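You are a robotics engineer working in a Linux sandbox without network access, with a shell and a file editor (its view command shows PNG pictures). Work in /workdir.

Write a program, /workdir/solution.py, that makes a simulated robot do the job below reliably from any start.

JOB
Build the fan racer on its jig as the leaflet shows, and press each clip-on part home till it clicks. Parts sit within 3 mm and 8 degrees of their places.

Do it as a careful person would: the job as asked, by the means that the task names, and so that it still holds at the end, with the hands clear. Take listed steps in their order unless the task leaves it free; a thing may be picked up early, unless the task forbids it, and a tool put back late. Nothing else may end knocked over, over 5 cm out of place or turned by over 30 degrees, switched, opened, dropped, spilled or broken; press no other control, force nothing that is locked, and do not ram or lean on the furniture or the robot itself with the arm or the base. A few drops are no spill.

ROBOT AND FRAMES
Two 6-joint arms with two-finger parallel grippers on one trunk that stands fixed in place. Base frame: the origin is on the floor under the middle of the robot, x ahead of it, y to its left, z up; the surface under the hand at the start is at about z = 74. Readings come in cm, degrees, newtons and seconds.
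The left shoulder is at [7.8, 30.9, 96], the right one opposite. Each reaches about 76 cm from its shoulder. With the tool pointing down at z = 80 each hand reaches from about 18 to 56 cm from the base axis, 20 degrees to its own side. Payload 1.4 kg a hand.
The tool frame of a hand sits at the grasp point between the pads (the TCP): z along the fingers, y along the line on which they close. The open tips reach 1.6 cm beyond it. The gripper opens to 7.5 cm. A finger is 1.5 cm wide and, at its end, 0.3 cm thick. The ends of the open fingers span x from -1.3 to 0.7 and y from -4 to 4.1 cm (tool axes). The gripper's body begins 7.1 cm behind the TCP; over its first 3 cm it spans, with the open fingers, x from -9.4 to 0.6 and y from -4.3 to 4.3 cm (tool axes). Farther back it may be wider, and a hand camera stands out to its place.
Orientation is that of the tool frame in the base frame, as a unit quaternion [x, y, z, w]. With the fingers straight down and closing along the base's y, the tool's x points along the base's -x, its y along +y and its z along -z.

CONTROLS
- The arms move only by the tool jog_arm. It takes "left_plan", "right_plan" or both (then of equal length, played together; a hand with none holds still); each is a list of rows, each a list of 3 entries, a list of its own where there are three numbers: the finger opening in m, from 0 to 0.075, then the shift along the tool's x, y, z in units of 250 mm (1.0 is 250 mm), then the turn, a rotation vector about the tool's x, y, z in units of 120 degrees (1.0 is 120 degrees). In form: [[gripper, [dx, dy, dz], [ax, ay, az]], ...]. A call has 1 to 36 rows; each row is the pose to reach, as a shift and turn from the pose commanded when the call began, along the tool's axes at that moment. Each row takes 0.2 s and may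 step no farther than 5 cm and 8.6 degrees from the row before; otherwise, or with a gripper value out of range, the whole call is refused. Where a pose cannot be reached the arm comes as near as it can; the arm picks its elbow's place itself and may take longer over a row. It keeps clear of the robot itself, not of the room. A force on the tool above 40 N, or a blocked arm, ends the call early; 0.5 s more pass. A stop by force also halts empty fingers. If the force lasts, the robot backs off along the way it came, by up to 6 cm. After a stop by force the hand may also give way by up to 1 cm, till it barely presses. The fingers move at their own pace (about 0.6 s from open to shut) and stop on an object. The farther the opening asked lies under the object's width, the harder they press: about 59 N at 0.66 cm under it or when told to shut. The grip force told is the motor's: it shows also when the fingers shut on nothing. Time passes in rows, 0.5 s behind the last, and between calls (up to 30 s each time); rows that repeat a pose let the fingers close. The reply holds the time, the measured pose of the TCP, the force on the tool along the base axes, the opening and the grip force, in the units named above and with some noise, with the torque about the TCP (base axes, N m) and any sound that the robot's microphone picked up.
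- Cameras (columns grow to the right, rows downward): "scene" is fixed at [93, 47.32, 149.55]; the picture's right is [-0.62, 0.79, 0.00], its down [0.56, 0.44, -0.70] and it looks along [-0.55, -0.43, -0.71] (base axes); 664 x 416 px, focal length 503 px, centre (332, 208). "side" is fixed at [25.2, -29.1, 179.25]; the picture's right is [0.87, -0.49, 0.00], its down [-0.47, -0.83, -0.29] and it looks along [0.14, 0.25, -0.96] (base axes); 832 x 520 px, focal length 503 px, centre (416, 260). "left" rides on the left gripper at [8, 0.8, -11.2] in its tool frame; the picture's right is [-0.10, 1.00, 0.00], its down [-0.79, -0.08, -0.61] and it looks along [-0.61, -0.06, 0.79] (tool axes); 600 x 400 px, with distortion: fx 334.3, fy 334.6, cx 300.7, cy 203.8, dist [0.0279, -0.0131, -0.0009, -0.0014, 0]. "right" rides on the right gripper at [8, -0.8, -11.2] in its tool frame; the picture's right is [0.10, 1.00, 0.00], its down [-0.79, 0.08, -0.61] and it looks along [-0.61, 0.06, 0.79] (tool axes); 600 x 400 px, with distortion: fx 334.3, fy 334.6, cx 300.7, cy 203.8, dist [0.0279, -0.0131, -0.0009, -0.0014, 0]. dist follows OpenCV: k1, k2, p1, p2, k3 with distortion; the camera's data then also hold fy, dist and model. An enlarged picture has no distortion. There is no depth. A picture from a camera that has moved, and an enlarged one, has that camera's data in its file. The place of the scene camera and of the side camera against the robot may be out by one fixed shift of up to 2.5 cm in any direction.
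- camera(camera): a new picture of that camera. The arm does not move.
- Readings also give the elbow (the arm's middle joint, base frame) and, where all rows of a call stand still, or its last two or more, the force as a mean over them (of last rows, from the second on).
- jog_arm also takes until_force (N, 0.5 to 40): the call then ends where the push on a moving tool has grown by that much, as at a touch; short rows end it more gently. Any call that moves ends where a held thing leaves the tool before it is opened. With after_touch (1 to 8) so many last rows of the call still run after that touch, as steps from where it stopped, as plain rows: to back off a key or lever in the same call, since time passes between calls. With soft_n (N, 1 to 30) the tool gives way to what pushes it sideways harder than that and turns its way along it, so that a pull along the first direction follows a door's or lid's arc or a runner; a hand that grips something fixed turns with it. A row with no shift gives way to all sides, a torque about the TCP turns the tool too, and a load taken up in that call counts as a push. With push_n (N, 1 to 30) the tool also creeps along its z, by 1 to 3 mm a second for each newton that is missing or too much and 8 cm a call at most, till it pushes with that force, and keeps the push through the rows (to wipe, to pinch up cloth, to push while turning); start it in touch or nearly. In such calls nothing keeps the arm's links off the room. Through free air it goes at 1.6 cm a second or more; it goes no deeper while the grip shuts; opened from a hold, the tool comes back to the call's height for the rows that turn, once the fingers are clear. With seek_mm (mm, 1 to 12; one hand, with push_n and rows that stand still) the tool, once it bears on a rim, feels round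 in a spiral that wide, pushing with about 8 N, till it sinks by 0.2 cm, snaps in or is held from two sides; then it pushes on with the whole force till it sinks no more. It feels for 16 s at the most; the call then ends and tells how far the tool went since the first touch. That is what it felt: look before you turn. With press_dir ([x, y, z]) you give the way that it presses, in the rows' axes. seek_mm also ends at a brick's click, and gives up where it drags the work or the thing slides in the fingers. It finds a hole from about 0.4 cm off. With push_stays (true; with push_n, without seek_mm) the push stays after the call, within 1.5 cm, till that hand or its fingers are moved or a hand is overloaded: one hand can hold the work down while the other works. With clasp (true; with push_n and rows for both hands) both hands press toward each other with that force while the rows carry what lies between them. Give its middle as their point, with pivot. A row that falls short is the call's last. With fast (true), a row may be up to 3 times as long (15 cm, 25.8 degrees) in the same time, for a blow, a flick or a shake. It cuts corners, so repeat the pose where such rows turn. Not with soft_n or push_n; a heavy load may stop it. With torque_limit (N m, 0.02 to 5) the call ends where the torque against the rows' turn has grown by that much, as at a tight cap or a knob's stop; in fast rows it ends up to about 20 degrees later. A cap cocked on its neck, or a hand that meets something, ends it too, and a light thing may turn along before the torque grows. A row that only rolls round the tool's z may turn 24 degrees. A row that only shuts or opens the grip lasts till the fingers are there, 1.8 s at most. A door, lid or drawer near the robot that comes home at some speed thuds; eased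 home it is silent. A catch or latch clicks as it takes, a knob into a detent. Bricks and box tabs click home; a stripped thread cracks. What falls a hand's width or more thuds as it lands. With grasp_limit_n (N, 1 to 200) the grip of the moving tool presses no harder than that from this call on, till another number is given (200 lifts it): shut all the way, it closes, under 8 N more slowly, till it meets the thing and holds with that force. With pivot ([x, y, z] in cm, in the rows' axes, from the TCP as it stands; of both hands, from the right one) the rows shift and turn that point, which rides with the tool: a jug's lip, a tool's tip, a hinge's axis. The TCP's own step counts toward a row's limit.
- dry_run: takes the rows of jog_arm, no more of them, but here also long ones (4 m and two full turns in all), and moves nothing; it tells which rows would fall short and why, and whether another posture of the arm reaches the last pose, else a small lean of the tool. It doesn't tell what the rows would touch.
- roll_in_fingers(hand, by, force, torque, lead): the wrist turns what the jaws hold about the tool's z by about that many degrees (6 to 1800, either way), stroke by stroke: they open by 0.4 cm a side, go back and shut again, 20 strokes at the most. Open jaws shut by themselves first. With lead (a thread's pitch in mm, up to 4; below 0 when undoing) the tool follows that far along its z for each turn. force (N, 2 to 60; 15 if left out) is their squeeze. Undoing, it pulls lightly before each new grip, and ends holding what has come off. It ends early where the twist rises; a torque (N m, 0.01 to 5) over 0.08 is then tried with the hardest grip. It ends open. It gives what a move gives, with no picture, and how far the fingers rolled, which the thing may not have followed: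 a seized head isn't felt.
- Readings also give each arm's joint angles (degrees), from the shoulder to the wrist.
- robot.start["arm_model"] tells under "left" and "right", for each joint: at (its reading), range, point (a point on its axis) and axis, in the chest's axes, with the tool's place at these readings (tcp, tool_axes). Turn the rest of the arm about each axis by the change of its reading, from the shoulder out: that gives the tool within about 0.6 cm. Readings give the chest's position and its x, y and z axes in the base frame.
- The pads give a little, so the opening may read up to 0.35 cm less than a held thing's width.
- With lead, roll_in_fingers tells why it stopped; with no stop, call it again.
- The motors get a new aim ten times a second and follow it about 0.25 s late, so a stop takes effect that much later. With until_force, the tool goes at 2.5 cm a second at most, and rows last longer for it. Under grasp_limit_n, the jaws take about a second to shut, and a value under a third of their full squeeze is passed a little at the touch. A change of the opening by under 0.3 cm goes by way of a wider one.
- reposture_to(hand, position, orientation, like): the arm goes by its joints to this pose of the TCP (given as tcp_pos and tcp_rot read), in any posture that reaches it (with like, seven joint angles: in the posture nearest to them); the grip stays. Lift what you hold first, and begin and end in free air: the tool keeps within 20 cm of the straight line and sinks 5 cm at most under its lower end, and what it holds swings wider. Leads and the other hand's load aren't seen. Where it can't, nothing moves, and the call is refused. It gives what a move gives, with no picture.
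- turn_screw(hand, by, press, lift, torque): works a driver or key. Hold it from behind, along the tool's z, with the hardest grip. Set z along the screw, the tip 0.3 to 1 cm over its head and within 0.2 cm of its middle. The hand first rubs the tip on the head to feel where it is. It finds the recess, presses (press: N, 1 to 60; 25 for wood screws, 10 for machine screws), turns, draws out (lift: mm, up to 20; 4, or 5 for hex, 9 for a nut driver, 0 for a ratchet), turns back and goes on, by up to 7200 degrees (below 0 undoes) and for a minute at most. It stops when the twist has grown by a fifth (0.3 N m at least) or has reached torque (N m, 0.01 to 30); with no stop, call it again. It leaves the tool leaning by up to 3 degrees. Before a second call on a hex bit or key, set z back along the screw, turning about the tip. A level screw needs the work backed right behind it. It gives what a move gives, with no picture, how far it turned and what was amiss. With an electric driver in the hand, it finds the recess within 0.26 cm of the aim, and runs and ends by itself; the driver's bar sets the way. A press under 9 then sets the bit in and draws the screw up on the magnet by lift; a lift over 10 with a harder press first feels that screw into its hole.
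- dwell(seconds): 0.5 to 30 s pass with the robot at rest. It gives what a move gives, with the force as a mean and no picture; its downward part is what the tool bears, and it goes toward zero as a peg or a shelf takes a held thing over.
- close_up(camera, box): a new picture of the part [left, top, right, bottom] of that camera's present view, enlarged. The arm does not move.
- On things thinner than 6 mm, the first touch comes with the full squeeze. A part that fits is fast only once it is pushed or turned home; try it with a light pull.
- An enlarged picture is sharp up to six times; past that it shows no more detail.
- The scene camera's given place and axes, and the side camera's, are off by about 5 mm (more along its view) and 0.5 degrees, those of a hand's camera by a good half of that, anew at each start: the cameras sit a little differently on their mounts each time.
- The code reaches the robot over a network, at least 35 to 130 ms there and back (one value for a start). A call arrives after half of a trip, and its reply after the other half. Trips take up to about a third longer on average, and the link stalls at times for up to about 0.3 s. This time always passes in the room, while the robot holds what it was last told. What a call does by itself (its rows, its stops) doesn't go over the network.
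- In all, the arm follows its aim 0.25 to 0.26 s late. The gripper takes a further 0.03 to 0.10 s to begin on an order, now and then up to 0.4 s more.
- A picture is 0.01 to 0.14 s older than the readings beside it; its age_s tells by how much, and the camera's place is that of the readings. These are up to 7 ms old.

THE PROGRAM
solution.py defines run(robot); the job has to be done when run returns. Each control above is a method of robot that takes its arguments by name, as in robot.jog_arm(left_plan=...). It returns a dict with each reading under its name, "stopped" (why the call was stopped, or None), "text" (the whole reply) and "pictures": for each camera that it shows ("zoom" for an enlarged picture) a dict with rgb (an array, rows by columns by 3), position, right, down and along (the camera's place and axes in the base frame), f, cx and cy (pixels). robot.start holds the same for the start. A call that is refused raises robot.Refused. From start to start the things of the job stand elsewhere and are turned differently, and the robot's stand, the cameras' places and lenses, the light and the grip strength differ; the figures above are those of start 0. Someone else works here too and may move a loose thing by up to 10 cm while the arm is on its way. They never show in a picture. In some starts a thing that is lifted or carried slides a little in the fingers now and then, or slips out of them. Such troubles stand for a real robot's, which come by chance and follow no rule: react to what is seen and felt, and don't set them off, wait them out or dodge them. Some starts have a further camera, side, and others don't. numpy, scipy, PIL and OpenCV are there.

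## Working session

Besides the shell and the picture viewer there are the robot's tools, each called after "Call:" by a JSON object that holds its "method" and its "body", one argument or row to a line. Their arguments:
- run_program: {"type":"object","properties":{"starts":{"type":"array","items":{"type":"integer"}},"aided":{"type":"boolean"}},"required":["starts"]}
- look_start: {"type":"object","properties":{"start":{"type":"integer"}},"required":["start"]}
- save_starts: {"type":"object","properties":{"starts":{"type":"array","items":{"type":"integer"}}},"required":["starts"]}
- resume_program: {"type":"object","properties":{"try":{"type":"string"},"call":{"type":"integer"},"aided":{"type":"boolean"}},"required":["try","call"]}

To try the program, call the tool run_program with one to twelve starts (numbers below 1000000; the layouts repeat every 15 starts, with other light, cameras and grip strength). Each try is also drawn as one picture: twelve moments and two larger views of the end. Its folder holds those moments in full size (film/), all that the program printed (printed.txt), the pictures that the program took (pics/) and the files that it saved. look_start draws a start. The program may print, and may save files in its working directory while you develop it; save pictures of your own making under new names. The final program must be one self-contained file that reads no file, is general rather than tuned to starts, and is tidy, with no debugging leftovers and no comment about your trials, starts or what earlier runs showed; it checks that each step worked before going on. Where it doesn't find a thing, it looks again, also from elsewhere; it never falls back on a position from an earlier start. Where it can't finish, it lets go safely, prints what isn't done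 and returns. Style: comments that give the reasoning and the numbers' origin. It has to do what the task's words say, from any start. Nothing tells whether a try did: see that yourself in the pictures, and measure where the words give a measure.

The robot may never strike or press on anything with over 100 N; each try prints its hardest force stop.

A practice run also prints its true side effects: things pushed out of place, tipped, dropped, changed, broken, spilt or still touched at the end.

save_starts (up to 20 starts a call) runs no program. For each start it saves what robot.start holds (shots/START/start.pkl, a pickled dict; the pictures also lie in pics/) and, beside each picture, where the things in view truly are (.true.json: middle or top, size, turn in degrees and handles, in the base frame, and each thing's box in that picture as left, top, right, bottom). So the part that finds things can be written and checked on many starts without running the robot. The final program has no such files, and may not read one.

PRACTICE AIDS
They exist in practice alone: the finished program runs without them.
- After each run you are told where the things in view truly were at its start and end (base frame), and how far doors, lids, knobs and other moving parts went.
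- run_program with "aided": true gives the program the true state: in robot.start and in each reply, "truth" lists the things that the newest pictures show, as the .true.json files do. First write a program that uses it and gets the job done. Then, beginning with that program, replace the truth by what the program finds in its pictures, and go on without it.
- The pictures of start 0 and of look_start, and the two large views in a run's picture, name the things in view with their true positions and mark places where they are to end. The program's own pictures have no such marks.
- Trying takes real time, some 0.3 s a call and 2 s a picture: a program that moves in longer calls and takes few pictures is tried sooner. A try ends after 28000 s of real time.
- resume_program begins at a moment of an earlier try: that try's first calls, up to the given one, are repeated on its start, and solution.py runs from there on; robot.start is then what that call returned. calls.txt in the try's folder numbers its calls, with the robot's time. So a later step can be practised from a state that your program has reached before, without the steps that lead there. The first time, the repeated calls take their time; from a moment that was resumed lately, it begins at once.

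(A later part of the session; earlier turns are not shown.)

```bash
cd /workdir && cat src/e_plan.py
```

```text
# ---------------------------------------------------------------------------------------------
# Planning: where there is room for the gripper, and how a part gets from where it lies to its seat.
# ---------------------------------------------------------------------------------------------
def finger_points():
    """Points on the fingers' edges and faces at an opening of 0, and how much of a further opening each
    goes along with. Near the tips they lie so close that no wall of the kit passes between them. A finger's
    hollow back is taken as filled."""
    points = []
    for depth in (0, 0.25, 0.5, 0.8, 1.1, 1.4, 1.8, 2.2, 2.7, 3.2, 3.8, 4.4, 5.1, 5.8, 6.6):
        back, inner, outer = (np.interp(depth, TIP - FINGER[::step, 0], FINGER[::step, k]) for k, step in ((1, 1), (2, 1), (3, 2)))
        points += [(x, inner, TIP - depth, 0) for x in np.linspace(back, 0.6, 2 if depth else 4)]
        points += [(x, outer, TIP - depth, 1) for x in np.linspace(back, 0.6, 3 if depth else 4)]
        points += [(x, 0.7 * outer, TIP - depth, 0.2) for x in np.linspace(back, 0.6, 2 if depth else 4) if depth < 1]
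    points = np.vstack([np.array(points) * (1, s, 1, 1) for s in BOTH])
    return points[:, :3], points[:, 3]


def bulk_points():
    """Points on the gripper's body, the wrist behind it, and the camera with its rod."""
    body = [(x, y, z) for x, y, z in product(np.linspace(-9.4, 0.7, 7), np.linspace(-4.8, 4.8, 7), (-6.9, -9, -11))
            if z > -7 or x in (-9.4, 0.7) or abs(y) > 4.7]
    wrist = [(4.5 * np.cos(a) - WRIST_TO_TCP[0], 4.5 * np.sin(a), z) for a in np.arange(10) * np.pi / 5 for z in (-14, -17, -21)]
    camera = [(8.3 + x, y, z - 11.5) for x, z in ((1.5, 0), (0, 1.5), (-1.5, 0), (0, -1.5)) for y in (-1.8, 0, 1.8)]
    return np.array(body + wrist + camera + [(x, 0, -11) for x in (2, 3.5, 5)])


FINGER_POINTS, OUTER = finger_points()
BULK_POINTS = bulk_points()
SIGHT_POINTS = np.linspace((1.5, 0, -1), (7, 0, -9.5), 16)       # from near the fingertips to the camera, whose view is to be free


class Space:
    """A map of the heights of some things in hundredths of a cm, kept once for each of some margins around them."""
    CELL, XS, YS = 0.1, np.arange(5, 90, 0.1), np.arange(-66, 66, 0.1)
    MARGINS = np.array([0, 0.1, 0.2, 0.3, 0.5, 0.9, 2.0])

    def __init__(self, solids):
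        top = np.zeros((len(self.XS), len(self.YS)), np.float32)
        for shape, T in solids:
            np.maximum(top, skyline(shape, T, self.XS, self.YS), out=top)
        self.layers = [np.round(100 * top).astype(np.int16)]
        for more in np.diff(self.MARGINS):
            disc = cv2.getStructuringElement(cv2.MORPH_ELLIPSE, (2 * round(more / self.CELL) + 1,) * 2)
            self.layers.append(cv2.dilate(self.layers[-1], disc) + np.int16(round(60 * more)))

    def cells(self, points):
        rows, columns = (np.clip((points[..., k] - line[0]) / self.CELL + 0.5, 0, len(line) - 1).astype(np.int32)
                         for k, line in enumerate((self.XS, self.YS)))
        return rows * len(self.YS) + columns

    def height(self, points, layer=0):
        return self.layers[layer].take(self.cells(points)) / np.float32(100)

    def clearance(self, points, layer):
        """How high the lowest of each set of points is over that layer."""
        return (points[..., 2] - self.height(points, layer)).min(-1)

    def level(self, points, layers):
        """How many of these layers each set of points is above."""
        cells, left, count = self.cells(points), np.arange(len(points)), np.zeros(len(points), int)
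        for layer in layers:
            left = left[(100 * points[left, :, 2] > self.layers[layer].take(cells[left])).all(-1)]
            count[left] += 1
        return count


def gripper_points(tools, widths, spare):
    """The points of the fingers, from where they hold to spare outside that, and of the bulk, at some tool poses."""
    tools = tools.astype(np.float32)
    fingers = np.tile(FINGER_POINTS.astype(np.float32), (len(tools), 1, 1))
    fingers[..., 1] += np.sign(FINGER_POINTS[:, 1]) * (np.reshape(widths, (-1, 1)) / 2 + spare * OUTER)
    return [p @ tools[:, :3, :3].swapaxes(1, 2) + tools[:, None, :3, 3] for p in (fingers, BULK_POINTS.astype(np.float32))]


def stance_costs(arm, space, tools, widths, spare, away):
    """What speaks against each of some tool poses (inf where it can't be taken). The fingers must have room
    to open by spare, and the tool to stand off by away (in the world's axes)."""
    costs, widths = np.full(len(tools), np.inf), np.broadcast_to(widths, len(tools))
    chosen = np.flatnonzero(tools[:, 2, 2] < 0)
    off = tools[chosen].copy()
    off[:, :3, 3] += np.broadcast_to(away, (len(tools), 3))[chosen]
    joints, joints_off = arm.flex.angles(tools[chosen]), arm.flex.angles(off)
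    joints, joints_off = (j - arm.flex.values[:6] for j in (joints, joints_off))
    left = np.minimum(leeway(joints), leeway(joints_off) + 2)
    wrist = tools[chosen, :3, 3] - tools[chosen, :3, :3] @ WRIST_TO_TCP
    fine = (left > 2) & (wrist[:, 1] * SIDES[arm.side] > -18)       # farther over, it would meet the other arm
    for T in arm.barred:
        fine &= (norm(tools[chosen, :3, 3] - T[:3, 3], axis=1) > 7) | ((tools[chosen, :3, :3] * T[:3, :3]).sum((1, 2)) < 2.95)
    near, room = fine & (tools[chosen, 0, 3] < 42), np.full(len(chosen), 20.0)
    room[near] = np.minimum(own_room(arm.side, joints[near]), own_room(arm.side, joints_off[near]))
    fine &= room > 0.5
    chosen, left, elbow, room = chosen[fine], left[fine], joints[fine, 2], room[fine]
    # The pose may yet have to be corrected by some degrees, a stretched arm is hard to steer, a folded one
    # hard to get clear of the robot again, and a leaning tool gives its camera a grazing view.
    costs[chosen] = 1.5 * np.exp(-(left - 2) / 5) + 4 * np.exp(-(elbow - 35) / 11) + 8 * np.exp(-room / 1.5)
    costs[chosen] += 3 * (1 + tools[chosen, 2, 2]) + 4 * np.maximum(-tools[chosen, 2, 0] - 0.5, 0)
    for some in np.array_split(chosen, len(chosen) // 500 + 1):
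        fingers, bulk = gripper_points(tools[some], widths[some], spare)
        costs[some] += np.array([np.inf, 7, 3.5, 1.5, 0.5, 0])[space.level(fingers, range(5))]
        costs[some] += np.array([np.inf, 4, 1, 0])[space.level(bulk, (4, 5, 6))]
        costs[some] += 5 * (space.clearance(SIGHT_POINTS @ tools[some, :3, :3].swapaxes(1, 2) + tools[some, None, :3, 3], 0) < 0)
    return costs


def pinch_grasps(pieces, frame, low, high, slack, dislike):
    """All grasps on the two faces of a part that lie at the heights low and high in some frame: for each
    the tool's pose in the part's frame, the middle of the pads' touch, the width, its weakness and its family."""
    cell, corners = 0.1, apply(frame, pieces.hull)
    us, vs = (np.arange(c.min() - 2.45, c.max() + 2.5, cell) for c in corners.T[:2])
    top, bottom = skyline(pieces, frame, us, vs), -skyline(pieces, np.diag([1, 1, -1, 1]) @ frame, us, vs)
    faces = ((np.abs(top - high) < slack) & (np.abs(bottom - low) < slack)).astype(np.float32)
    blocked = ((top > high + 0.07) | (bottom < low - 0.07)).astype(np.float32)
    grid = np.stack(np.meshgrid(us, vs, indexing="ij"), -1)
    offsets = np.stack(np.mgrid[-70:71, -70:71], -1) * cell
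    total = lambda image, mask: cv2.filter2D(image, -1, mask.astype(np.float32), borderType=cv2.BORDER_CONSTANT)
    found = []
    for angle, flip in product(rad(np.arange(0, 360, 6)), BOTH):
        z = np.array([np.cos(angle), np.sin(angle), 0])
        R = np.array([np.cross(flip * EZ, z), flip * EZ, z]).T
        x, depth = offsets @ R[:2, 0], -offsets @ z[:2]
        outline = lambda grown: (depth > -grown) & (x < 0.6 + grown) & (x > -0.58 - 0.9 * depth - 1.3 * grown)
        pad = (outline(-0.15) & (x > -0.9) & (depth < 2.6))[42:-42, 42:-42]
        count = total(faces, pad)
        good = (count > 3.5) & (total(blocked, outline(0.15)) + total(faces, outline(0) & (depth > 3.2)) < 0.5)
        for step in range(2, 9):
            rows, columns = (step * k for k in np.nonzero(good[::step, ::step]))
            if len(rows) <= 70:
                break
        count = count[rows, columns]
        u, v, squares = (total(faces * np.float32(g), pad)[rows, columns] / count for g in (grid[..., 0], grid[..., 1], (grid ** 2).sum(-1)))
        # A wide patch of touch keeps the part from turning between the pads, and a large one forgives a miss.
        # One that lies only along the pads' rims may squirt the part away.
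        weakness = 0.6 / np.sqrt(np.maximum(squares - u * u - v * v, 0.004)) + 0.4 / (cell * np.sqrt(count)) + dislike
        weakness += 4 * np.exp(-total(faces, pad & outline(-0.4)[42:-42, 42:-42])[rows, columns] / 3)
        for tip, middle, weak in zip(grid[rows, columns], zip(u, v), weakness):
            tool = pose(R, np.r_[tip, (low + high) / 2] - TIP * z)
            if ((corners - tool[:3, 3]) @ z).min() > -6:        # nothing reaches the gripper's body
                found.append((inv(frame) @ tool, apply(inv(frame), (*middle, (low + high) / 2)), high - low, weak, angle + 7 * flip + 20 * high))
    return found


def propeller_grasps():
    """The propeller has no two faces to pinch, so it is held by its rim, from above whichever way up it lies.
    On its post the fingers reach well under the blades; should it lie on the mat, they can only skim that."""
    found, over = [], shift(0, 0, 1) @ turn(turn(EZ, 7.6)[:3, 0], 180)     # turned over about a blade, only its hub differs

    def add(frame, way, tilt, heel, touch, width, weakness):
        """The frame's x runs from the one finger to the other, and the fingers lean about it toward their
        slanting edges. These end in the heel, and the heel and the touch are points in that frame."""
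        lean = turn(EZ, 90 - 90 * way) @ turn(EX, tilt) @ pose(np.array([EY, EX, -EZ]).T)
        tool = shift(*heel) @ lean @ shift(0.58, 0, -TIP)
        for side in (np.eye(4), over):
            found.append((side @ frame @ tool, apply(side @ frame, touch), width, weakness, len(found)))

    # Firmest is one finger on a blade's tip and the other across the two other blades, its slanting edge nearly flat.
    for way, tilt in product(BOTH, (32, 36, 40, 44)):
        low = min(-0.1, (0.5 if way > 0 else -0.1) - 4.2 * np.tan(rad(48 - tilt)))
        add(turn(EZ, 8 - 2 * way), way, tilt, (-0.6, 1.98 * way, low), (0, 0, 0.5), 5.5, 2)
    # The two edges of one blade can be come at from many more sides.
    for way, tilt in [(1, tilt) for tilt in range(-30, 41, 10)] + [(-1, tilt) for tilt in range(-70, -9, 10)]:
        for radius, weakness in ((2.0, 4.5), (2.35, 5.5)):
            blade = turn(EZ, 63.3) @ shift(radius, 0.175, 0.5) @ turn(EX, 17.7) @ turn(EZ, 90)
            add(blade, way, tilt, apply(turn(EZ, 90 - 90 * way) @ turn(EX, tilt), (0, -0.43, -0.7)), (0, 0, 0), 2.45, weakness)
    # The tips of two blades stand highest over the mat.
    for way, (tilt, low), deeper in product(BOTH, ((-12, 0.35), (0, 0.1), (12, 0.1)), (0, 0.35)):
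        add(turn(EZ, 35), way, tilt, (-0.1, 1.3 - 0.58 * way, low - deeper), (-0.1, 1.3, 0.5), 6.2, 7 - 2 * deeper)
    return found


def touches(shape, axes):
    """The poses, with some given axes in a shape's frame, in which the shut fingertips come down on its top;
    the points that they touch; and what speaks against each: a slope or a brink, and a lever to tip it."""
    line, spots = np.arange(-14, 14, 0.05), np.arange(-2.4, 2.5, 0.2)
    top, cross = np.maximum(skyline(shape, np.eye(4), line, line), -20), cv2.getStructuringElement(cv2.MORPH_CROSS, (3, 3))
    tips = np.vstack([list(product(np.linspace(-0.58, 0.6, 9), np.linspace(-0.3, 0.3, 5), [TIP])), FINGER_POINTS]) - TIP * EZ
    found = [(np.zeros((0, 4, 4)), np.zeros((0, 3)), np.zeros(0))]
    for R in axes:
        points = (tips @ R.T).astype(np.float32)
        rows, columns = (np.round((spots[:, None] + points[:, k] - line[0]) / 0.05).astype(int) for k in (0, 1))
        lifts = top[rows[:, None], columns] - points[:, 2]
        lift = lifts.max(-1)
        middles, bearing = np.dstack([*np.meshgrid(spots, spots, indexing="ij"), lift]), lifts > lift[..., None] - 0.04
        touched = middles + bearing.astype(np.float32) @ points / bearing.sum(-1, keepdims=True)
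        doubt = 12 * np.maximum(cv2.dilate(lift, cross) - lift, lift - cv2.erode(lift, cross)) + 1.5 * norm(touched[..., :2], axis=-1)
        good = (doubt < 7) & (lift > 0)
        tools = np.tile(pose(R), (good.sum(), 1, 1))
        tools[:, :3, 3] = middles[good] - TIP * R[:, 2]
        found.append((tools, touched[good], doubt[good]))
    return [np.concatenate(column) for column in zip(*found)]


class Grasps:
    """The grasps of one kind of part, as arrays."""

    def __init__(self, kind):
        found = [grasp for pinch in KINDS[kind].pinches for grasp in pinch_grasps(FELT_SHAPES[kind], *pinch)] or propeller_grasps()
        self.tool, self.touch, self.width, self.weakness, family = (np.array(column, float) for column in zip(*found))
        self.family, self.alike = np.unique(family, return_inverse=True)[1], KINDS[kind].alike

    def blame(self, number):
        """A grasp that has failed would fail again, and so would those that come from within 15 degrees of it."""
        axes = (self.alike @ self.tool[number])[:, :3]
        like = (self.tool[:, :3, 2] @ axes[..., 2].T > 0.965) & (np.abs(self.tool[:, :3, 1] @ axes[..., 1].T) > 0.9)
        self.weakness += 2 * like.any(1)

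    def best(self, costs, count):
        """The cheapest few grasps of each family, i.e. of each way to come at a pair of faces."""
        order = np.lexsort((costs, self.family))
        rank = np.arange(len(order)) - np.searchsorted(self.family[order], self.family[order])
        return order[(rank < count) & np.isfinite(costs[order])]


def resting(shape, down):
    """The direction in a shape that ends up pointing down when it is let go with this one down."""
    planes = ConvexHull(shape.hull).equations
    weights = shape.skin[2].sum(0)
    depths = -planes @ np.r_[weights @ shape.skin[0] / weights.sum(), 1]
    for _ in range(12):     # it tips onto the facet that is under its middle, again and again
        down = planes[(planes[:, :3] @ down / depths).argmax(), :3]
    return down


def stances(arm, space, poses, alike, tools, widths, spare, away=None):
    """For each pose of a part and each grasp: the cost, and the number of the part's best look-alike.
    The tool stands off by away, or else 4 cm back."""
    frames, costs = (poses[:, None] @ alike).reshape(-1, 1, 4, 4), []
    for some in np.array_split(frames, min(len(frames) * len(tools) // 10000 + 1, len(frames))):
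        world = (some @ tools).reshape(-1, 4, 4)
        off = 4 * world[:, :3, :3] @ BACK if away is None else away
        costs.append(stance_costs(arm, space, world, np.broadcast_to(widths, (len(some), len(tools))).ravel(), spare, off))
    costs = np.concatenate(costs).reshape(len(poses), len(alike), len(tools))
    return costs.min(1), costs.argmin(1)


class Route:
    """The ways of one part to its seat. Where no grasp suits both the place where it lies and the seat,
    it is set down on the mat in between, turned or righted, and taken anew by either hand.
    With some points to keep from, it is only to be put aside. With askew, it is gripped as if it lay turned
    by that much, and the fingers, opened wider, are left to turn it their way."""
    DETOUR, TAKING_SPARE, PUTTING_SPARE = 4.0, 0.3, 0.15

    def __init__(self, arms, space, mat, part, grasps, seat, keep_from=(), askew=None):
        self.arms, self.space, self.mat, self.part, self.seat, self.keep_from = arms, space, mat, part, seat, keep_from
        self.kind, self.grasps, self.askew = KINDS[part.kind], grasps, askew
        self.lying, self.spare = (part.node.T, self.TAKING_SPARE) if askew is None else (part.node.T @ askew, 0.7)
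        g = self.grasps
        self.taking = {arm: self.takes(arm, self.lying[None], g.tool, g.width, self.spare)[0][0] + g.weakness for arm in arms}
        self.seating = {arm: self.seats(arm, g.tool, g.width, g.touch)[0] + g.weakness for arm in arms}
        self.few = np.unique(np.concatenate([g.best(c, 1) for c in (g.weakness, *self.taking.values(), *self.seating.values())]))

    def takes(self, arm, poses, tools, widths, spare=TAKING_SPARE):
        return stances(arm, self.space, poses, self.kind.alike, tools, widths, spare)

    def puts(self, arm, poses, tools, widths):
        return stances(arm, self.space, poses, self.kind.alike, tools, widths, self.PUTTING_SPARE, 3 * EZ)

    def seats(self, arm, tools, widths, touches):
        """The cost of seating the part with each of some grasps, and its pose then. Where the fingers have no room to
        go all the way, any part can be let go 3 mm short and be pressed home afterwards. A part that is held off its
        middle tends to tip as it is pressed, and one that is held high is aimed badly."""
        kind = self.kind
        endings = list(product(enumerate(kind.leans), ((0, 0), (kind.drop, 2) if kind.drop else (0.3, 8))))
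        goals = np.array([self.seat @ lean for (_, lean), _ in endings])
        stops = goals @ [shift(0, 0, short) for _, (short, _) in endings]
        costs, spins = stances(arm, self.space, stops, kind.spins, tools, widths, self.PUTTING_SPARE, 3 * self.seat[:3, 2])
        costs += [[4 * (leant > 0) + dislike] for (leant, _), (_, dislike) in endings]
        leverage = norm(touches[:, :2], axis=1) * (0.6 if kind.clips else 0.2) + 0.15 * np.abs(touches[:, 2])
        return costs.min(0) + leverage, goals[costs.argmin(0)] @ kind.spins[np.choose(costs.argmin(0), spins)]

    def spots(self, count):
        """Some well spread places on the mat with room around them, as near as may be to both arms. The propeller goes
        with its hub just inside the mat's rim, best at a corner on the car's rear side: there the fingers get under its blades."""
        space, size = self.space, norm(self.part.shape.hull[:, :2], axis=1).max()
        heights = space.layers[0] / 100 - MAT_Z
        if self.part.kind == "propeller":
            corners = (MAT_HALF - 1) * [(-1, -1), (1, -1)]
            places = np.vstack([np.linspace(*corners, 31), *(np.linspace(corner, corner * (1, 0), 36) for corner in corners)])
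            bare, dislike = heights < 0.1, norm(places[:, None] - corners, axis=-1).min(1)
        else:
            places = np.array(list(product(np.arange(-13, 14), np.arange(-34, 35))))
            bare, dislike = np.abs(heights) < 0.1, np.abs(places + self.mat[:2, 3] - (40, 0)) @ (0.1, 0.05)
        places = apply(self.mat, np.pad(places, ((0, 0), (0, 1))))
        room = cv2.distanceTransform(bare.astype(np.uint8), cv2.DIST_L2, 5).ravel()[space.cells(places)] * space.CELL - size
        merit = np.where(room > 0.8, np.minimum(room, 3.5) - dislike, -np.inf)
        for point in self.keep_from:
            merit[norm(places - point, axis=1) < 13] = -np.inf
        found = []
        while len(found) < count and np.isfinite(merit.max()):
            found.append(places[merit.argmax()])
            merit[norm(places - found[-1], axis=1) < 7] = -np.inf
        return found

    def postures(self):
        """The ways for the part to lie in between, each with the ways to be let go so that it falls that way.
        One regrasp turns it by a quarter at most, so from its back it goes by way of a side."""
        shape, down = self.part.shape, -self.part.node.T[2, :3]
        if down[2] < -0.7:
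            return [(np.eye(4), [np.eye(4)])]
        downs = [-EZ]
        for start in [down] + [s * axis for axis in (EX, EY) for s in BOTH if down[2] > 0.5]:
            if all(np.max(self.kind.alike[:, :3, :3] @ resting(shape, start) @ other) < 0.9 for other in downs):
                downs.append(resting(shape, start))
        found = []
        for side in downs:
            lying = pose(aligning(side, -EZ))
            leans = [turn(axis, 13 * s) @ lying for axis in (EX, EY) for s in BOTH
                     if resting(shape, -(turn(axis, 16 * s) @ lying)[2, :3]) @ side > 0.98]
            found.append((lying, [lying] + leans * bool(side @ down < 0.7)))
        return found

    @cached_property
    def rests(self):
        """Poses to let the part go in, the cost of going on from each, and that of going by one with each of the few grasps."""
        hull, g, postures = self.part.shape.hull, self.grasps, self.postures()
        stand = lambda T: shift(0, 0, -apply(T, hull)[:, 2].min()) @ T
        lying, let_go, falls_to, risks = [], [], [], []
        for spot, (posture, leans) in product(self.spots(6 if len(postures) < 3 else 3), postures):
            for yaw in turns(EZ, 12)[:max(12 // ((posture @ self.kind.alike @ inv(posture))[:, 2, 2] > 0.99).sum(), 1)]:
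                let_go += [shift(*spot) @ yaw @ stand(lean) for lean in leans]
                falls_to += [len(lying)] * len(leans)
                risks += [self.DETOUR] + [self.DETOUR + 2] * (len(leans) - 1)
                lying.append(shift(*spot) @ yaw @ stand(posture))
        lying, let_go = np.reshape(lying, (-1, 4, 4)), np.reshape(let_go, (-1, 4, 4))
        few = g.tool[self.few], g.width[self.few]
        taking = {arm: self.takes(arm, lying, *few)[0] + g.weakness[self.few] for arm in self.arms}
        putting = {arm: self.puts(arm, let_go, *few)[0] for arm in self.arms}
        via = dict.fromkeys(self.arms, np.inf)
        for _ in range(len(postures) + 1):
            values = np.min([(taking[arm] + np.minimum(self.seating[arm][self.few], via[arm])).min(1) for arm in self.arms], 0)
            values = np.minimum(values, 60)[falls_to] + risks       # a dead end is still a place to put it
            via = {arm: (putting[arm] + values[:, None]).min(0, initial=np.inf) for arm in self.arms}
        return let_go, values, via

    @cached_property
    def start(self):
        """The best way to take the part up: the cost of the whole way, the arm and the grasp's number."""
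        totals = {arm: self.taking[arm] + (np.inf if len(self.keep_from) else self.seating[arm]) for arm in self.arms}
        least = self.hardship + min(c.min() for c in self.seating.values())
        if np.isfinite(self.hardship) and not min(c.min() for c in totals.values()) < least + self.DETOUR + 2:
            for arm, total in totals.items():
                total[self.few] = np.minimum(total[self.few], self.taking[arm][self.few] + self.rests[2][arm])
        arm = min(totals, key=lambda a: totals[a].min())
        return totals[arm].min(), arm, totals[arm].argmin()

    @property
    def hardship(self):
        """The cost of the easiest grasp where the part lies."""
        return min(costs.min() for costs in self.taking.values())

    @property
    def direct(self):
        cost, arm, number = self.start
        return np.isclose(cost, self.taking[arm][number] + self.seating[arm][number])

    @cached_property
    def facing(self):
        """The look-alike of the lying part that this grasp goes for."""
        _, arm, number = self.start
        return self.kind.alike[self.takes(arm, self.lying[None], self.grasps.tool[[number]], self.grasps.width[number], self.spare)[1].item()]

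    @property
    def first_stance(self):
        return self.lying @ self.facing @ self.grasps.tool[self.start[2]]

    def goal(self, arm, tool, number, to_seat=True):
        """Where to bring the part when a grasp has the tool at this pose in it: its pose there, and whether
        that is the seat. None if there is no place for it."""
        g = self.grasps
        cost, seat = (a[0] for a in self.seats(arm, tool[None], g.width[number], g.touch[[number]]))
        cost = cost + g.weakness[number] if to_seat and not len(self.keep_from) else np.inf
        if not cost < min(c.min() for c in self.seating.values()) + self.DETOUR + 3:
            let_go, values, _ = self.rests
            # Fingers that reach under the part have to let it fall a little way.
            let_go, values = np.vstack([let_go, shift(0, 0, 0.8) @ let_go]), np.r_[values, values + 30]
            costs, alike = (a[:, 0] for a in self.puts(arm, let_go, tool[None], g.width[number]))
            if (costs + values).min(initial=np.inf) + 1 + self.DETOUR * self.part.detours < cost:
                best = (costs + values).argmin()
                return let_go[best] @ self.kind.alike[alike[best]], False
        return (seat, True) if np.isfinite(cost) else None
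```

```bash
cd /workdir && cat src/h_job.py
```

```text
# ---------------------------------------------------------------------------------------------
# The hands' work on one part: taking it, carrying it, and setting it down or in.
# ---------------------------------------------------------------------------------------------
GIVE = 0.027        # cm that the readings run ahead of the tool for each newton that it bears


class Hands(Bench):
    def __init__(self, robot):
        super().__init__(robot)
        self.grasp = self.first_hold = self.width = None
        self.jostled = False

    def one(self, kind):
        return next(part for part in self.parts if part.kind == kind)

    @property
    def clips_due(self):
        return sum(part.step is not None and KINDS[part.kind].clips for part in self.parts)

    def lying(self, part, cm, degrees):
        """The belief that a part lies about where it was seen; if that is flat, it has the height of what is under it."""
        T = part.node.T
        lowest = apply(T, part.shape.hull)[:, 2].min()
        level = min((MAT_Z, TABLE_Z), key=lambda z: abs(z - lowest))
        side = np.abs(T[2, :3]).argmax()
        if abs(T[2, side]) < 0.9985 or abs(lowest - level) > 0.25:
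            return Node(T, spread=spread_of(degrees, cm))
        T = pose(aligning(T[:3, side] * np.sign(T[2, side]), EZ) @ T[:3, :3], T[:3, 3])
        T[2, 3] += level - apply(T, part.shape.hull)[:, 2].min()
        return Node(T, spread=spread_of((0.4, 0.4, degrees), (cm, cm, 0.025)))

    def opening_round(self, part, tool, width, least):
        """An opening that puts the fingers about half way between a part and whatever is beside it."""
        spares = np.arange(0.1, 2.05, 0.1)
        clear = self.space(part).clearance(gripper_points(np.array([tool] * len(spares)), width + 2 * spares, 0)[0], 1)
        room = spares[np.logical_and.accumulate(clear > min(clear[0], 0) - 0.05)].max()
        return min(width + 2 * max(0.55 * room + 0.05, least), WIDEST)

    def take(self, route):
        """Grips a part as the route has it, measuring it twice on the way there and once more in the fingers."""
        _, arm, self.grasp = route.start
        part, width, kind, planned = route.part, route.grasps.width[self.grasp], route.kind, route.part.node.T
        tool = inv(planned) @ route.first_stance
        stance = lambda back: kind.rolled_as(part.node.T, planned) @ tool @ shift(*back * BACK)
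        arm.opening = self.opening_round(part, stance(0), width, route.spare)
        self.log(f" take {arm.side} cost {route.start[0]:.1f} w {width:.2f}/{arm.opening:.1f} weak {route.grasps.weakness[self.grasp]:.1f} tilt {deg(np.arccos(-(planned @ tool)[2, 2])):.0f}", end="")  #D
        self.travel(arm, stance(6.5))
        part.sure = False
        for back, cm, degrees in ((2.5, 0.25, 4), (0, 0.12, 2)):
            support = self.measure(part, self.lying(part, cm, degrees))
            cm, degrees = kind.off(part.node.T, planned)
            self.log(f" [{support:.2f} {cm:.2f} {degrees:.0f}]", end="")  #D
            if support < 0.17:
                route.grasps.blame(self.grasp)
            if support < 0.17 or cm > 0.7 or degrees > 12:
                part.sure = support > 0.55      # seen that well, it only needs a new plan
                raise Trouble(f"the {part.kind} doesn't lie as it did")
            self.check(arm.move(stance(back), 2.5 if back else 1.0))
        arm.settle(stance(0), stance(0)[:3, :3] @ BACK, 0.12)
        off = apart(arm.tool, stance(0))[0]
        if off > 0.5:
            route.grasps.blame(self.grasp)
            raise Trouble(f"the fingers don't get to the {part.kind}")
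        arm.push(np.zeros(3), arm.tool[:3, 3], 1)       # else the joints creep on while the fingers shut
        # Gently at first, so that a part that slips out isn't shot away; 0.8 cm under its width gives the full squeeze.
        for newtons in (10, 200):
            self.check(arm.grip(width - 0.8 - kind.tabs, grasp_limit_n=newtons))
            self.log(f" g{arm.width}/{arm.reply[arm.side + '_grasp_force']:.0f}", end="")  #D
        self.log(f" off {off:.2f}", end="")  #D
        short = width - 0.12 - arm.width        # the pads give by 0.12 cm
        if not -0.1 - route.spare < short < 0.4 + kind.tabs:
            route.grasps.blame(self.grasp)
            raise Trouble(f"the fingers didn't shut on the {part.kind} as they should")
        arm.flex.unsettle(0.1)
        shoved = 0.12 + 0.4 * abs(short)
        beliefs = [Node(part.node.T, spread=spread_of(2.5, (shoved, shoved, 0.05)))]
        if route.askew is not None:
            beliefs = [Node(T, spread=spread_of(8, (0.3, 0.3, 0.12))) for T in (part.node.T, part.node.T @ route.askew)]
        support, part.node = max(((self.measure(part, belief), part.node) for belief in beliefs), key=lambda pair: pair[0])
        # From here on the part's frame is that of the look-alike which was gripped.
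        part.node = Node(kind.rolled_as(part.node.T, planned) @ route.facing)
        self.held, self.width, self.jostled = part, arm.width, False
        self.hold = self.first_hold = inv(arm.tool @ arm.eye) @ part.node.T
        self.log(f" sup {support:.2f} in hand", self.show(gap(route.grasps.tool[self.grasp], inv(arm.eye @ self.hold))), self.shots)  #D

    def stance(self, goal):
        """The tool's pose that puts the held part at a goal."""
        return goal @ inv(self.arm.eye @ self.hold)

    def shifted_to(self, goal):
        """The same, but with the tool's axes kept: in a stretched arm the least turn costs the joints a long way."""
        return moved(self.arm.tool, goal[:3, 3] - (self.arm.tool @ self.arm.eye @ self.hold)[:3, 3])

    def felt(self, goal):
        """Where the arm's readings put the held part, in the frame of a goal."""
        return (inv(goal) @ self.arm.tool @ self.arm.eye @ self.hold)[:3, 3]

    def look_held(self):
        """Finds the hand's place and the part's in the hand. Returns whether the part has slid in the fingers.

        One camera tells distance poorly, so along its line of sight the part is believed to be as it was gripped,
        when the ground told its height. If it slides, it does so downward, and turns about the line between the pads.
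        A turn alone is easily seen where there is none, so it is believed only once the part has met something;
        and never of a lamp, whose chrome foot mirrors what is round it."""
        arm, part, view = self.arm, self.held, self.hand_view()
        views, start, fits = [view, self.closer(view, part.centre, part.shape.radius + 1.0)], view.eye.T, []
        sight, down, across = unit(self.first_hold[:3, 3]), start[2, :3], arm.eye[1, :3]
        steady = spread_of(1.0, (0.07, 0.07, 0.03), aligning(EZ, sight))
        sliding = spread_of(1.5, 0.12) + spread_of(0, (0, 0, 0.5), aligning(EZ, down))
        sliding += spread_of((0, 0, 12 * (part.kind != "lamp")), 0, aligning(EZ, across))
        part.weight = 1.0
        for spread, reaches in ((steady, (0.3, 0.15, 0.08, 0.06)), (sliding, (1.0, 0.6, 0.3, 0.15, 0.08, 0.06))):
            view.eye.T, part.node = start, Node(start @ self.hold, 100, 100)
            fit = Fit(views, self.things, reaches, Tie(view.eye, part.node, self.first_hold, spread))
            hold = KINDS[part.kind].rolled_as(inv(view.eye.T) @ part.node.T, self.first_hold)
            fits.append((fit.support(part)[0], hold, view.eye.T, view.eye.spread))
            cm, degrees = apart(hold, self.first_hold)
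            if fits[0][0] > 0.4 and cm < 0.13 and degrees < 2.5:
                break
        aside = norm(np.cross(apply(hold, part.shape.middle) - apply(self.first_hold, part.shape.middle), sight))
        slid = fits[-1][0] > fits[0][0] + 0.03 and (aside > 0.16 or (cm > 0.2 or degrees > 3) and (self.jostled or fits[0][0] < 0.25))
        if len(fits) > 1 and not slid and (cm > 0.2 or degrees > 3): self.log(f" (noslid {fits[0][0]:.2f}>{fits[1][0]:.2f} {cm:.2f} {degrees:.0f})", end="")  #D
        support, self.hold, view.eye.T, view.eye.spread = fits[-1 if slid else 0]
        part.node, part.weight = Node(view.eye.T @ self.hold), 0
        self.watch(fit, views)  #D
        arm.flex.learn(view.slopes, view.eye)
        self.log(f" h{support:.2f}", end="")  #D
        if slid:
            self.log(f" SLID {fits[0][0]:.2f}", self.show(gap(inv(arm.eye @ self.hold), inv(arm.eye @ self.first_hold))), self.shots)  #D
            self.first_hold = self.hold
        if support < 0.12:
            raise Trouble(f"the {part.kind} isn't in the fingers as it was")
        return slid

    def let_go(self):
        """Opens the fingers as far as there is room, and draws them back."""
        arm, part, tool = self.arm, self.held, self.arm.tool
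        opening = self.opening_round(part, tool, arm.width + 0.12, Route.PUTTING_SPARE)
        part.node, part.sure, self.held = Node(tool @ arm.eye @ self.hold), False, None
        arm.grip(opening)
        self.log(f" open +{(opening - self.width) / 2:.2f} jump %.2f,%.2f,%.2f" % tuple((inv(tool) @ arm.tool)[:3, 3]), end="")  #D
        self.check(arm.move(tool @ shift(*4.5 * BACK), 1.0))

    def set_down(self, goal):
        part = self.held
        self.arm.move(self.stance(moved(goal, -0.1 * EZ)), 1.0)
        self.let_go()
        part.node = Node(goal)
        support = self.measure(part, self.lying(part, 0.2, 4))
        cm, degrees = KINDS[part.kind].off(part.node.T, goal)
        self.log(f" set down at {apply(inv(self.mat), goal[:3, 3]).round()} tilt {deg(np.arccos(min(goal[2, 2], 1))):.0f} sup {support:.2f}", self.show(gap(part.node.T, goal)), self.shots)  #D
        part.sure = support > 0.33 and cm < 0.4 and degrees < 6 and goal[2, 2] > 0.999 and not part.doubted

    def line_up(self, goal, snaps, hold):
        """Brings the held part to a pose (a function, since what it is to meet is measured anew at each look),
        till it is seen within a millimetre of it. It is turned only higher up, and not at all once it has snapped in.
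        Tells whether it is near enough to go on, and still about as it was in some hold: the hand has no room for another."""
        arm = self.arm
        askew = lambda: apart(self.hold, hold)[1] > 10
        self.check(arm.move(self.stance(goal() @ shift(0, 0, 0.4))))
        self.look_held()
        for _ in range(4):
            if askew():
                return False
            if apart(self.stance(goal()), arm.tool)[1] > 0.8:
                self.check(arm.move(self.stance(goal() @ shift(0, 0, 0.5))))
            tool = self.shifted_to(goal())
            self.check(arm.move(tool))
            if self.robot.snaps == snaps:
                arm.settle(tool, goal()[:3, 2], 0.06, (arm.eye @ self.hold)[:3, 3])
            if self.robot.snaps > snaps:
                return True
            self.look_held()
            self.log(" (%.2f,%.2f)" % tuple(self.felt(goal())[:2]), end="")  #D
            if norm(self.felt(goal())[:2]) < 0.09:
                break
        return self.robot.snaps > snaps or norm(self.felt(goal())[:2]) < 0.6 and not askew()

    def press(self, goal, snaps):
        """Bears on the held part ever harder, till it clicks or is low enough to be let go; or till it shows that it
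        stands on something, or slides away. The clips take at 5 N or less, and more only pops those beside them."""
        arm, kind, force, upright = self.arm, KINDS[self.held.kind], 0, self.held.kind != "propeller"
        for harder in (3, 6, 10, None) if upright else (3, 5, None):
            height = self.felt(goal)[2] + GIVE * force
            self.log(f" F{force}:%.2f,%.2f,{height:.2f}" % tuple(self.felt(goal)[:2]), end="")  #D
            clicked = self.robot.clicks > self.clips_due or self.robot.snaps > snaps and height < kind.lead - 0.25
            home = kind.clips and clicked or (kind.drop or not kind.clips) and height < 0.2 + kind.drop
            on_pegs = upright and -0.2 < height < kind.lead - 0.4 and norm(self.felt(goal)[:2]) < 0.3
            stuck = force >= (6 if upright else 3) and height > (kind.lead - 0.3 if kind.clips else 0)
            if home or stuck or height < (-0.4 if upright else -0.1) or harder is None or arm.reply["stopped"]:
                break
            force = harder
            arm.push(-force * goal[:3, 2], apply(goal, (0, 0, 0.4)))
        if home and kind.snug:
            force = 4
            arm.push(kind.snug * goal[:3, 0] - force * goal[:3, 2], apply(goal, (0, 0, 0.4)))
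            self.log(" snug %.2f,%.2f,%.2f" % tuple(self.felt(goal)), end="")  #D
        if force or arm.reply["stopped"]:
            arm.push(np.zeros(3), goal[:3, 3])
            arm.flex.unsettle(0.1)
        return home or kind.clips and (self.robot.snaps > snaps and height < kind.lead - 0.25 or on_pegs)

    def insert(self, goal):
        """Feels the held part into its seat and lets go of it there. A peg finds its hole from about 1.5 mm off;
        after each miss the next try aims at the place that is then the likeliest.

        A clip that takes while it is held tears at what it sits on. So one that may be let go early is, and is
        pressed home afterwards."""
        arm, part, kind = self.arm, self.held, KINDS[self.held.kind]
        spots = np.mgrid[-10:11, -10:11].reshape(2, -1).T * 0.05
        catch = lambda aim, blur: 1 / (1 + np.exp((norm(spots - aim, axis=-1) - 0.15) / blur))
        bell = lambda off, wide: (1 + (off / wide) ** 2) ** -3.0
        odds, aim, hold, tries = bell(norm(spots, axis=1), 0.28), np.zeros(2), self.hold, 6
        if part.kind == "propeller":        # the motor has 2 mm of play to either side in its tray, and any touch may roll it
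            _, aside, up = apply(inv(self.car) @ goal(), np.pad(spots, ((0, 0), (0, 1)))).T
            odds, tries = odds + 0.5 * bell(up - up.mean(), 0.2) / (1 + (aside / 0.33) ** 6), 12
        for _ in range(tries):
            self.log(f"  in {aim}", end="")  #D
            snaps = self.robot.snaps
            if not self.line_up(lambda: goal() @ shift(*aim, kind.lead + 0.25), snaps, hold):
                self.log(" GIVE UP", self.shots)  #D
                break
            if self.robot.snaps == snaps:
                arm.move(self.shifted_to(goal() @ shift(*aim, kind.clips * kind.drop or -0.1)), 0.5)
            tried, self.jostled = self.felt(goal())[:2], True
            home = self.press(goal(), snaps)
            self.log(" HOME" if home else " miss", self.shots)  #D
            if home:
                self.let_go()
                part.node, part.clipped = Node(goal()), kind.clips and self.robot.snaps > snaps
                return True
            odds *= (1 - 0.7 * catch(aim, 0.03)) * (1 - 0.6 * catch(tried, 0.03))
            aim = spots[(catch(spots[:, None], 0.05) @ odds).argmax()]
            self.check(arm.move(self.shifted_to(goal() @ shift(*self.felt(goal())[:2], kind.lead + 0.6)), 0.7))
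        self.check(arm.move(moved(arm.tool, 3 * goal()[:3, 2])))
        return False

    def plan_touch(self, part, arms, dislike=lambda tools: 0):
        """The best way to rest the shut fingertips on the top of a part that sits on the car: an arm, its tool's
        pose and the point touched; None if there is no way. Only leans that an arm can take there are weighed."""
        T, space, options = part.node.T, self.space(part), []
        top = apply(T, (0, 0, part.shape.hull[:, 2].max() + 0.5))
        top[2] = max(top[2], space.height(top) + 0.5)
        trials = shift(*top) @ PRODDING_LINES[PRODDING_LINES[:, :3, 2] @ T[:3, 2] < -0.3] @ shift(0, 0, -TIP)
        for arm in arms:
            axes = trials[np.isfinite(stance_costs(arm, space, trials, 0, 0, 0 * EZ)), :3, :3]
            tools, points, costs = touches(part.shape, T[:3, :3].T @ axes)
            tools, points = T @ tools, apply(T, points)
            bare = np.flatnonzero(space.height(points) < points[:, 2])
            tools, points, costs = (a[bare[np.argsort(costs[bare])[:15000]]] for a in (tools, points, costs))
            costs += stance_costs(arm, space, tools, 0, 0, 3 * T[:3, 2]) + dislike(tools) + (arm is not self.arm)
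            if np.isfinite(costs).any():
                options.append((costs.min(), arm, tools[costs.argmin()], points[costs.argmin()]))
        plan = min(options, key=lambda option: option[0], default=None)
        if plan: self.log(f" touch {part.kind} {plan[1].side} {plan[0]:.1f} at", apply(inv(T), plan[3]).round(1), "z", (plan[2][:3, 2] @ self.car[:3, :3]).round(1), end="")  #D
        return plan and plan[1:]

    def touch(self, tool, back):
        """Brings the shut fingertips from 3 cm back to a pose in which they rest on something."""
        for stand_off in (1.0, 0.5):
            self.look()
            self.check(self.arm.move(moved(tool, stand_off * back)))
        self.arm.settle(moved(tool, 0.5 * back), back, 0.1)
        self.check(self.arm.move(moved(tool, -0.1 * back), 0.4))
        self.log(" %.2f,%.2f,%.2f" % tuple((self.arm.tool[:3, 3] - tool[:3, 3]) @ self.car[:3, :3]), end="")  #D

    def bear_down(self, tool, point, force):
        """Rests the shut fingertips on a point with a force, and tells whether they stay so. They may slide off,
        and an arm whose wrist gives too far counts as blocked and backs off."""
        arm = self.arm
        self.touch(tool, EZ)
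        for share in (0.5, 1):
            arm.push(-share * force * EZ, point)
            self.log(" %.2f,%.2f,%.2f" % tuple((arm.tool[:3, 3] - tool[:3, 3]) @ self.car[:3, :3]), end="")  #D
            if arm.reply["stopped"] or apart(arm.tool, tool)[0] > 0.8:
                arm.push(np.zeros(3), point)
                arm.move(moved(arm.tool, 2 * EZ), 1.0)
                return False
        return True

    @contextmanager
    def steadying(self, part, stance):
        """A push on the propeller would tip the pylon off its pegs. So while one hand works on it, at about
        some stance, the other one bears down on the clamp, leaning in from the car's front."""
        worker, held, plan = self.arm, self.held, None
        helper = next(arm for arm in self.arms if arm is not worker)
        if part.kind == "propeller":
            self.hands = [Thing(hand_model(worker.width), stance, 0)]
            plan = self.plan_touch(self.one("clamp"), [helper], lambda tools: 6 * np.abs(tools[:, :3, 2] @ self.car[:3, 0] - 0.6))
        try:
            if plan:
                self.arm, self.held, helper.opening = helper, None, 0.0
                try:
                    self.swing(helper, moved(plan[1], 3 * EZ), self.space())
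                    if not any(self.bear_down(*plan[1:], force) for force in (6, 4.5, 3)):
                        raise Trouble("the clamp can't be held down")
                    self.log(" holds", helper.force, self.shots)  #D
                finally:
                    self.arm, self.held = worker, held
            self.hands = [Thing(hand_model(0), helper.tool, 0)] * bool(plan)
            yield
        finally:
            self.hands = []
            if plan:
                helper.note(self.robot.latest)
                self.log(" helper %.2f,%.2f,%.2f" % tuple((helper.tool[:3, 3] - plan[1][:3, 3]) @ self.car[:3, :3]), helper.force, end="")  #D
                helper.push(np.zeros(3), plan[2])
                helper.move(moved(helper.tool, 3 * EZ), 1.0)

    def prod(self, part, forces):
        """Presses a part that sits in its seat home with the shut fingertips. A clip takes only if the part itself is pressed."""
        plan, seat, snaps = self.plan_touch(part, self.arms), part.node.T, self.robot.snaps
        if not plan:
            self.log(" no way to prod", part.kind)  #D
            return
        arm, tool, point = plan
        arm.opening = 0.0
        self.travel(arm, moved(tool, 3 * seat[:3, 2]))
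        with self.steadying(part, tool):
            self.touch(tool, seat[:3, 2])
            for force in forces:
                if self.robot.clicks >= self.clips_due or arm.reply["stopped"] or apart(arm.tool, tool)[0] > 0.7:
                    break
                arm.push(force * unit(apply(seat, -3 * EZ) - point), point)
                self.log(f" F{force}:%.2f,%.2f,%.2f" % tuple((arm.tool[:3, 3] - tool[:3, 3]) @ self.car[:3, :3]), end="")  #D
            arm.push(np.zeros(3), point)
            self.check(arm.move(moved(arm.tool, 3 * seat[:3, 2]), 1.0))
        part.clipped |= self.robot.snaps > snaps
        self.log("", self.shots)  #D

    def recover(self):
        """Gets the hand clear after a step has gone wrong. A part that has left the fingers lies about under them;
        one that has clicked is let go where it is."""
        arm, part = self.arm, self.held
        if part and arm.width < arm.opening + min(0.3, self.width / 2):
            self.held, part.sure = None, False
            part.node = Node(arm.tool @ arm.eye @ self.hold)
            part.node = Node(moved(part.node.T, (MAT_Z + 1 - part.centre[2]) * EZ))
        elif part and self.robot.clicks > self.clips_due:
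            self.held, part.sure = None, False
        if self.held:
            arm.move(moved(arm.tool, 2 * (self.car[:3, 0] if part.kind == "propeller" else EZ)))
        else:
            if arm.width > arm.opening + 0.2:       # the fingers press on something
                arm.grip(arm.width + 1.0)
            arm.move(arm.tool @ shift(*4 * BACK * (arm.tool[2, 3] < MAT_Z + 10)), 1.0)
```

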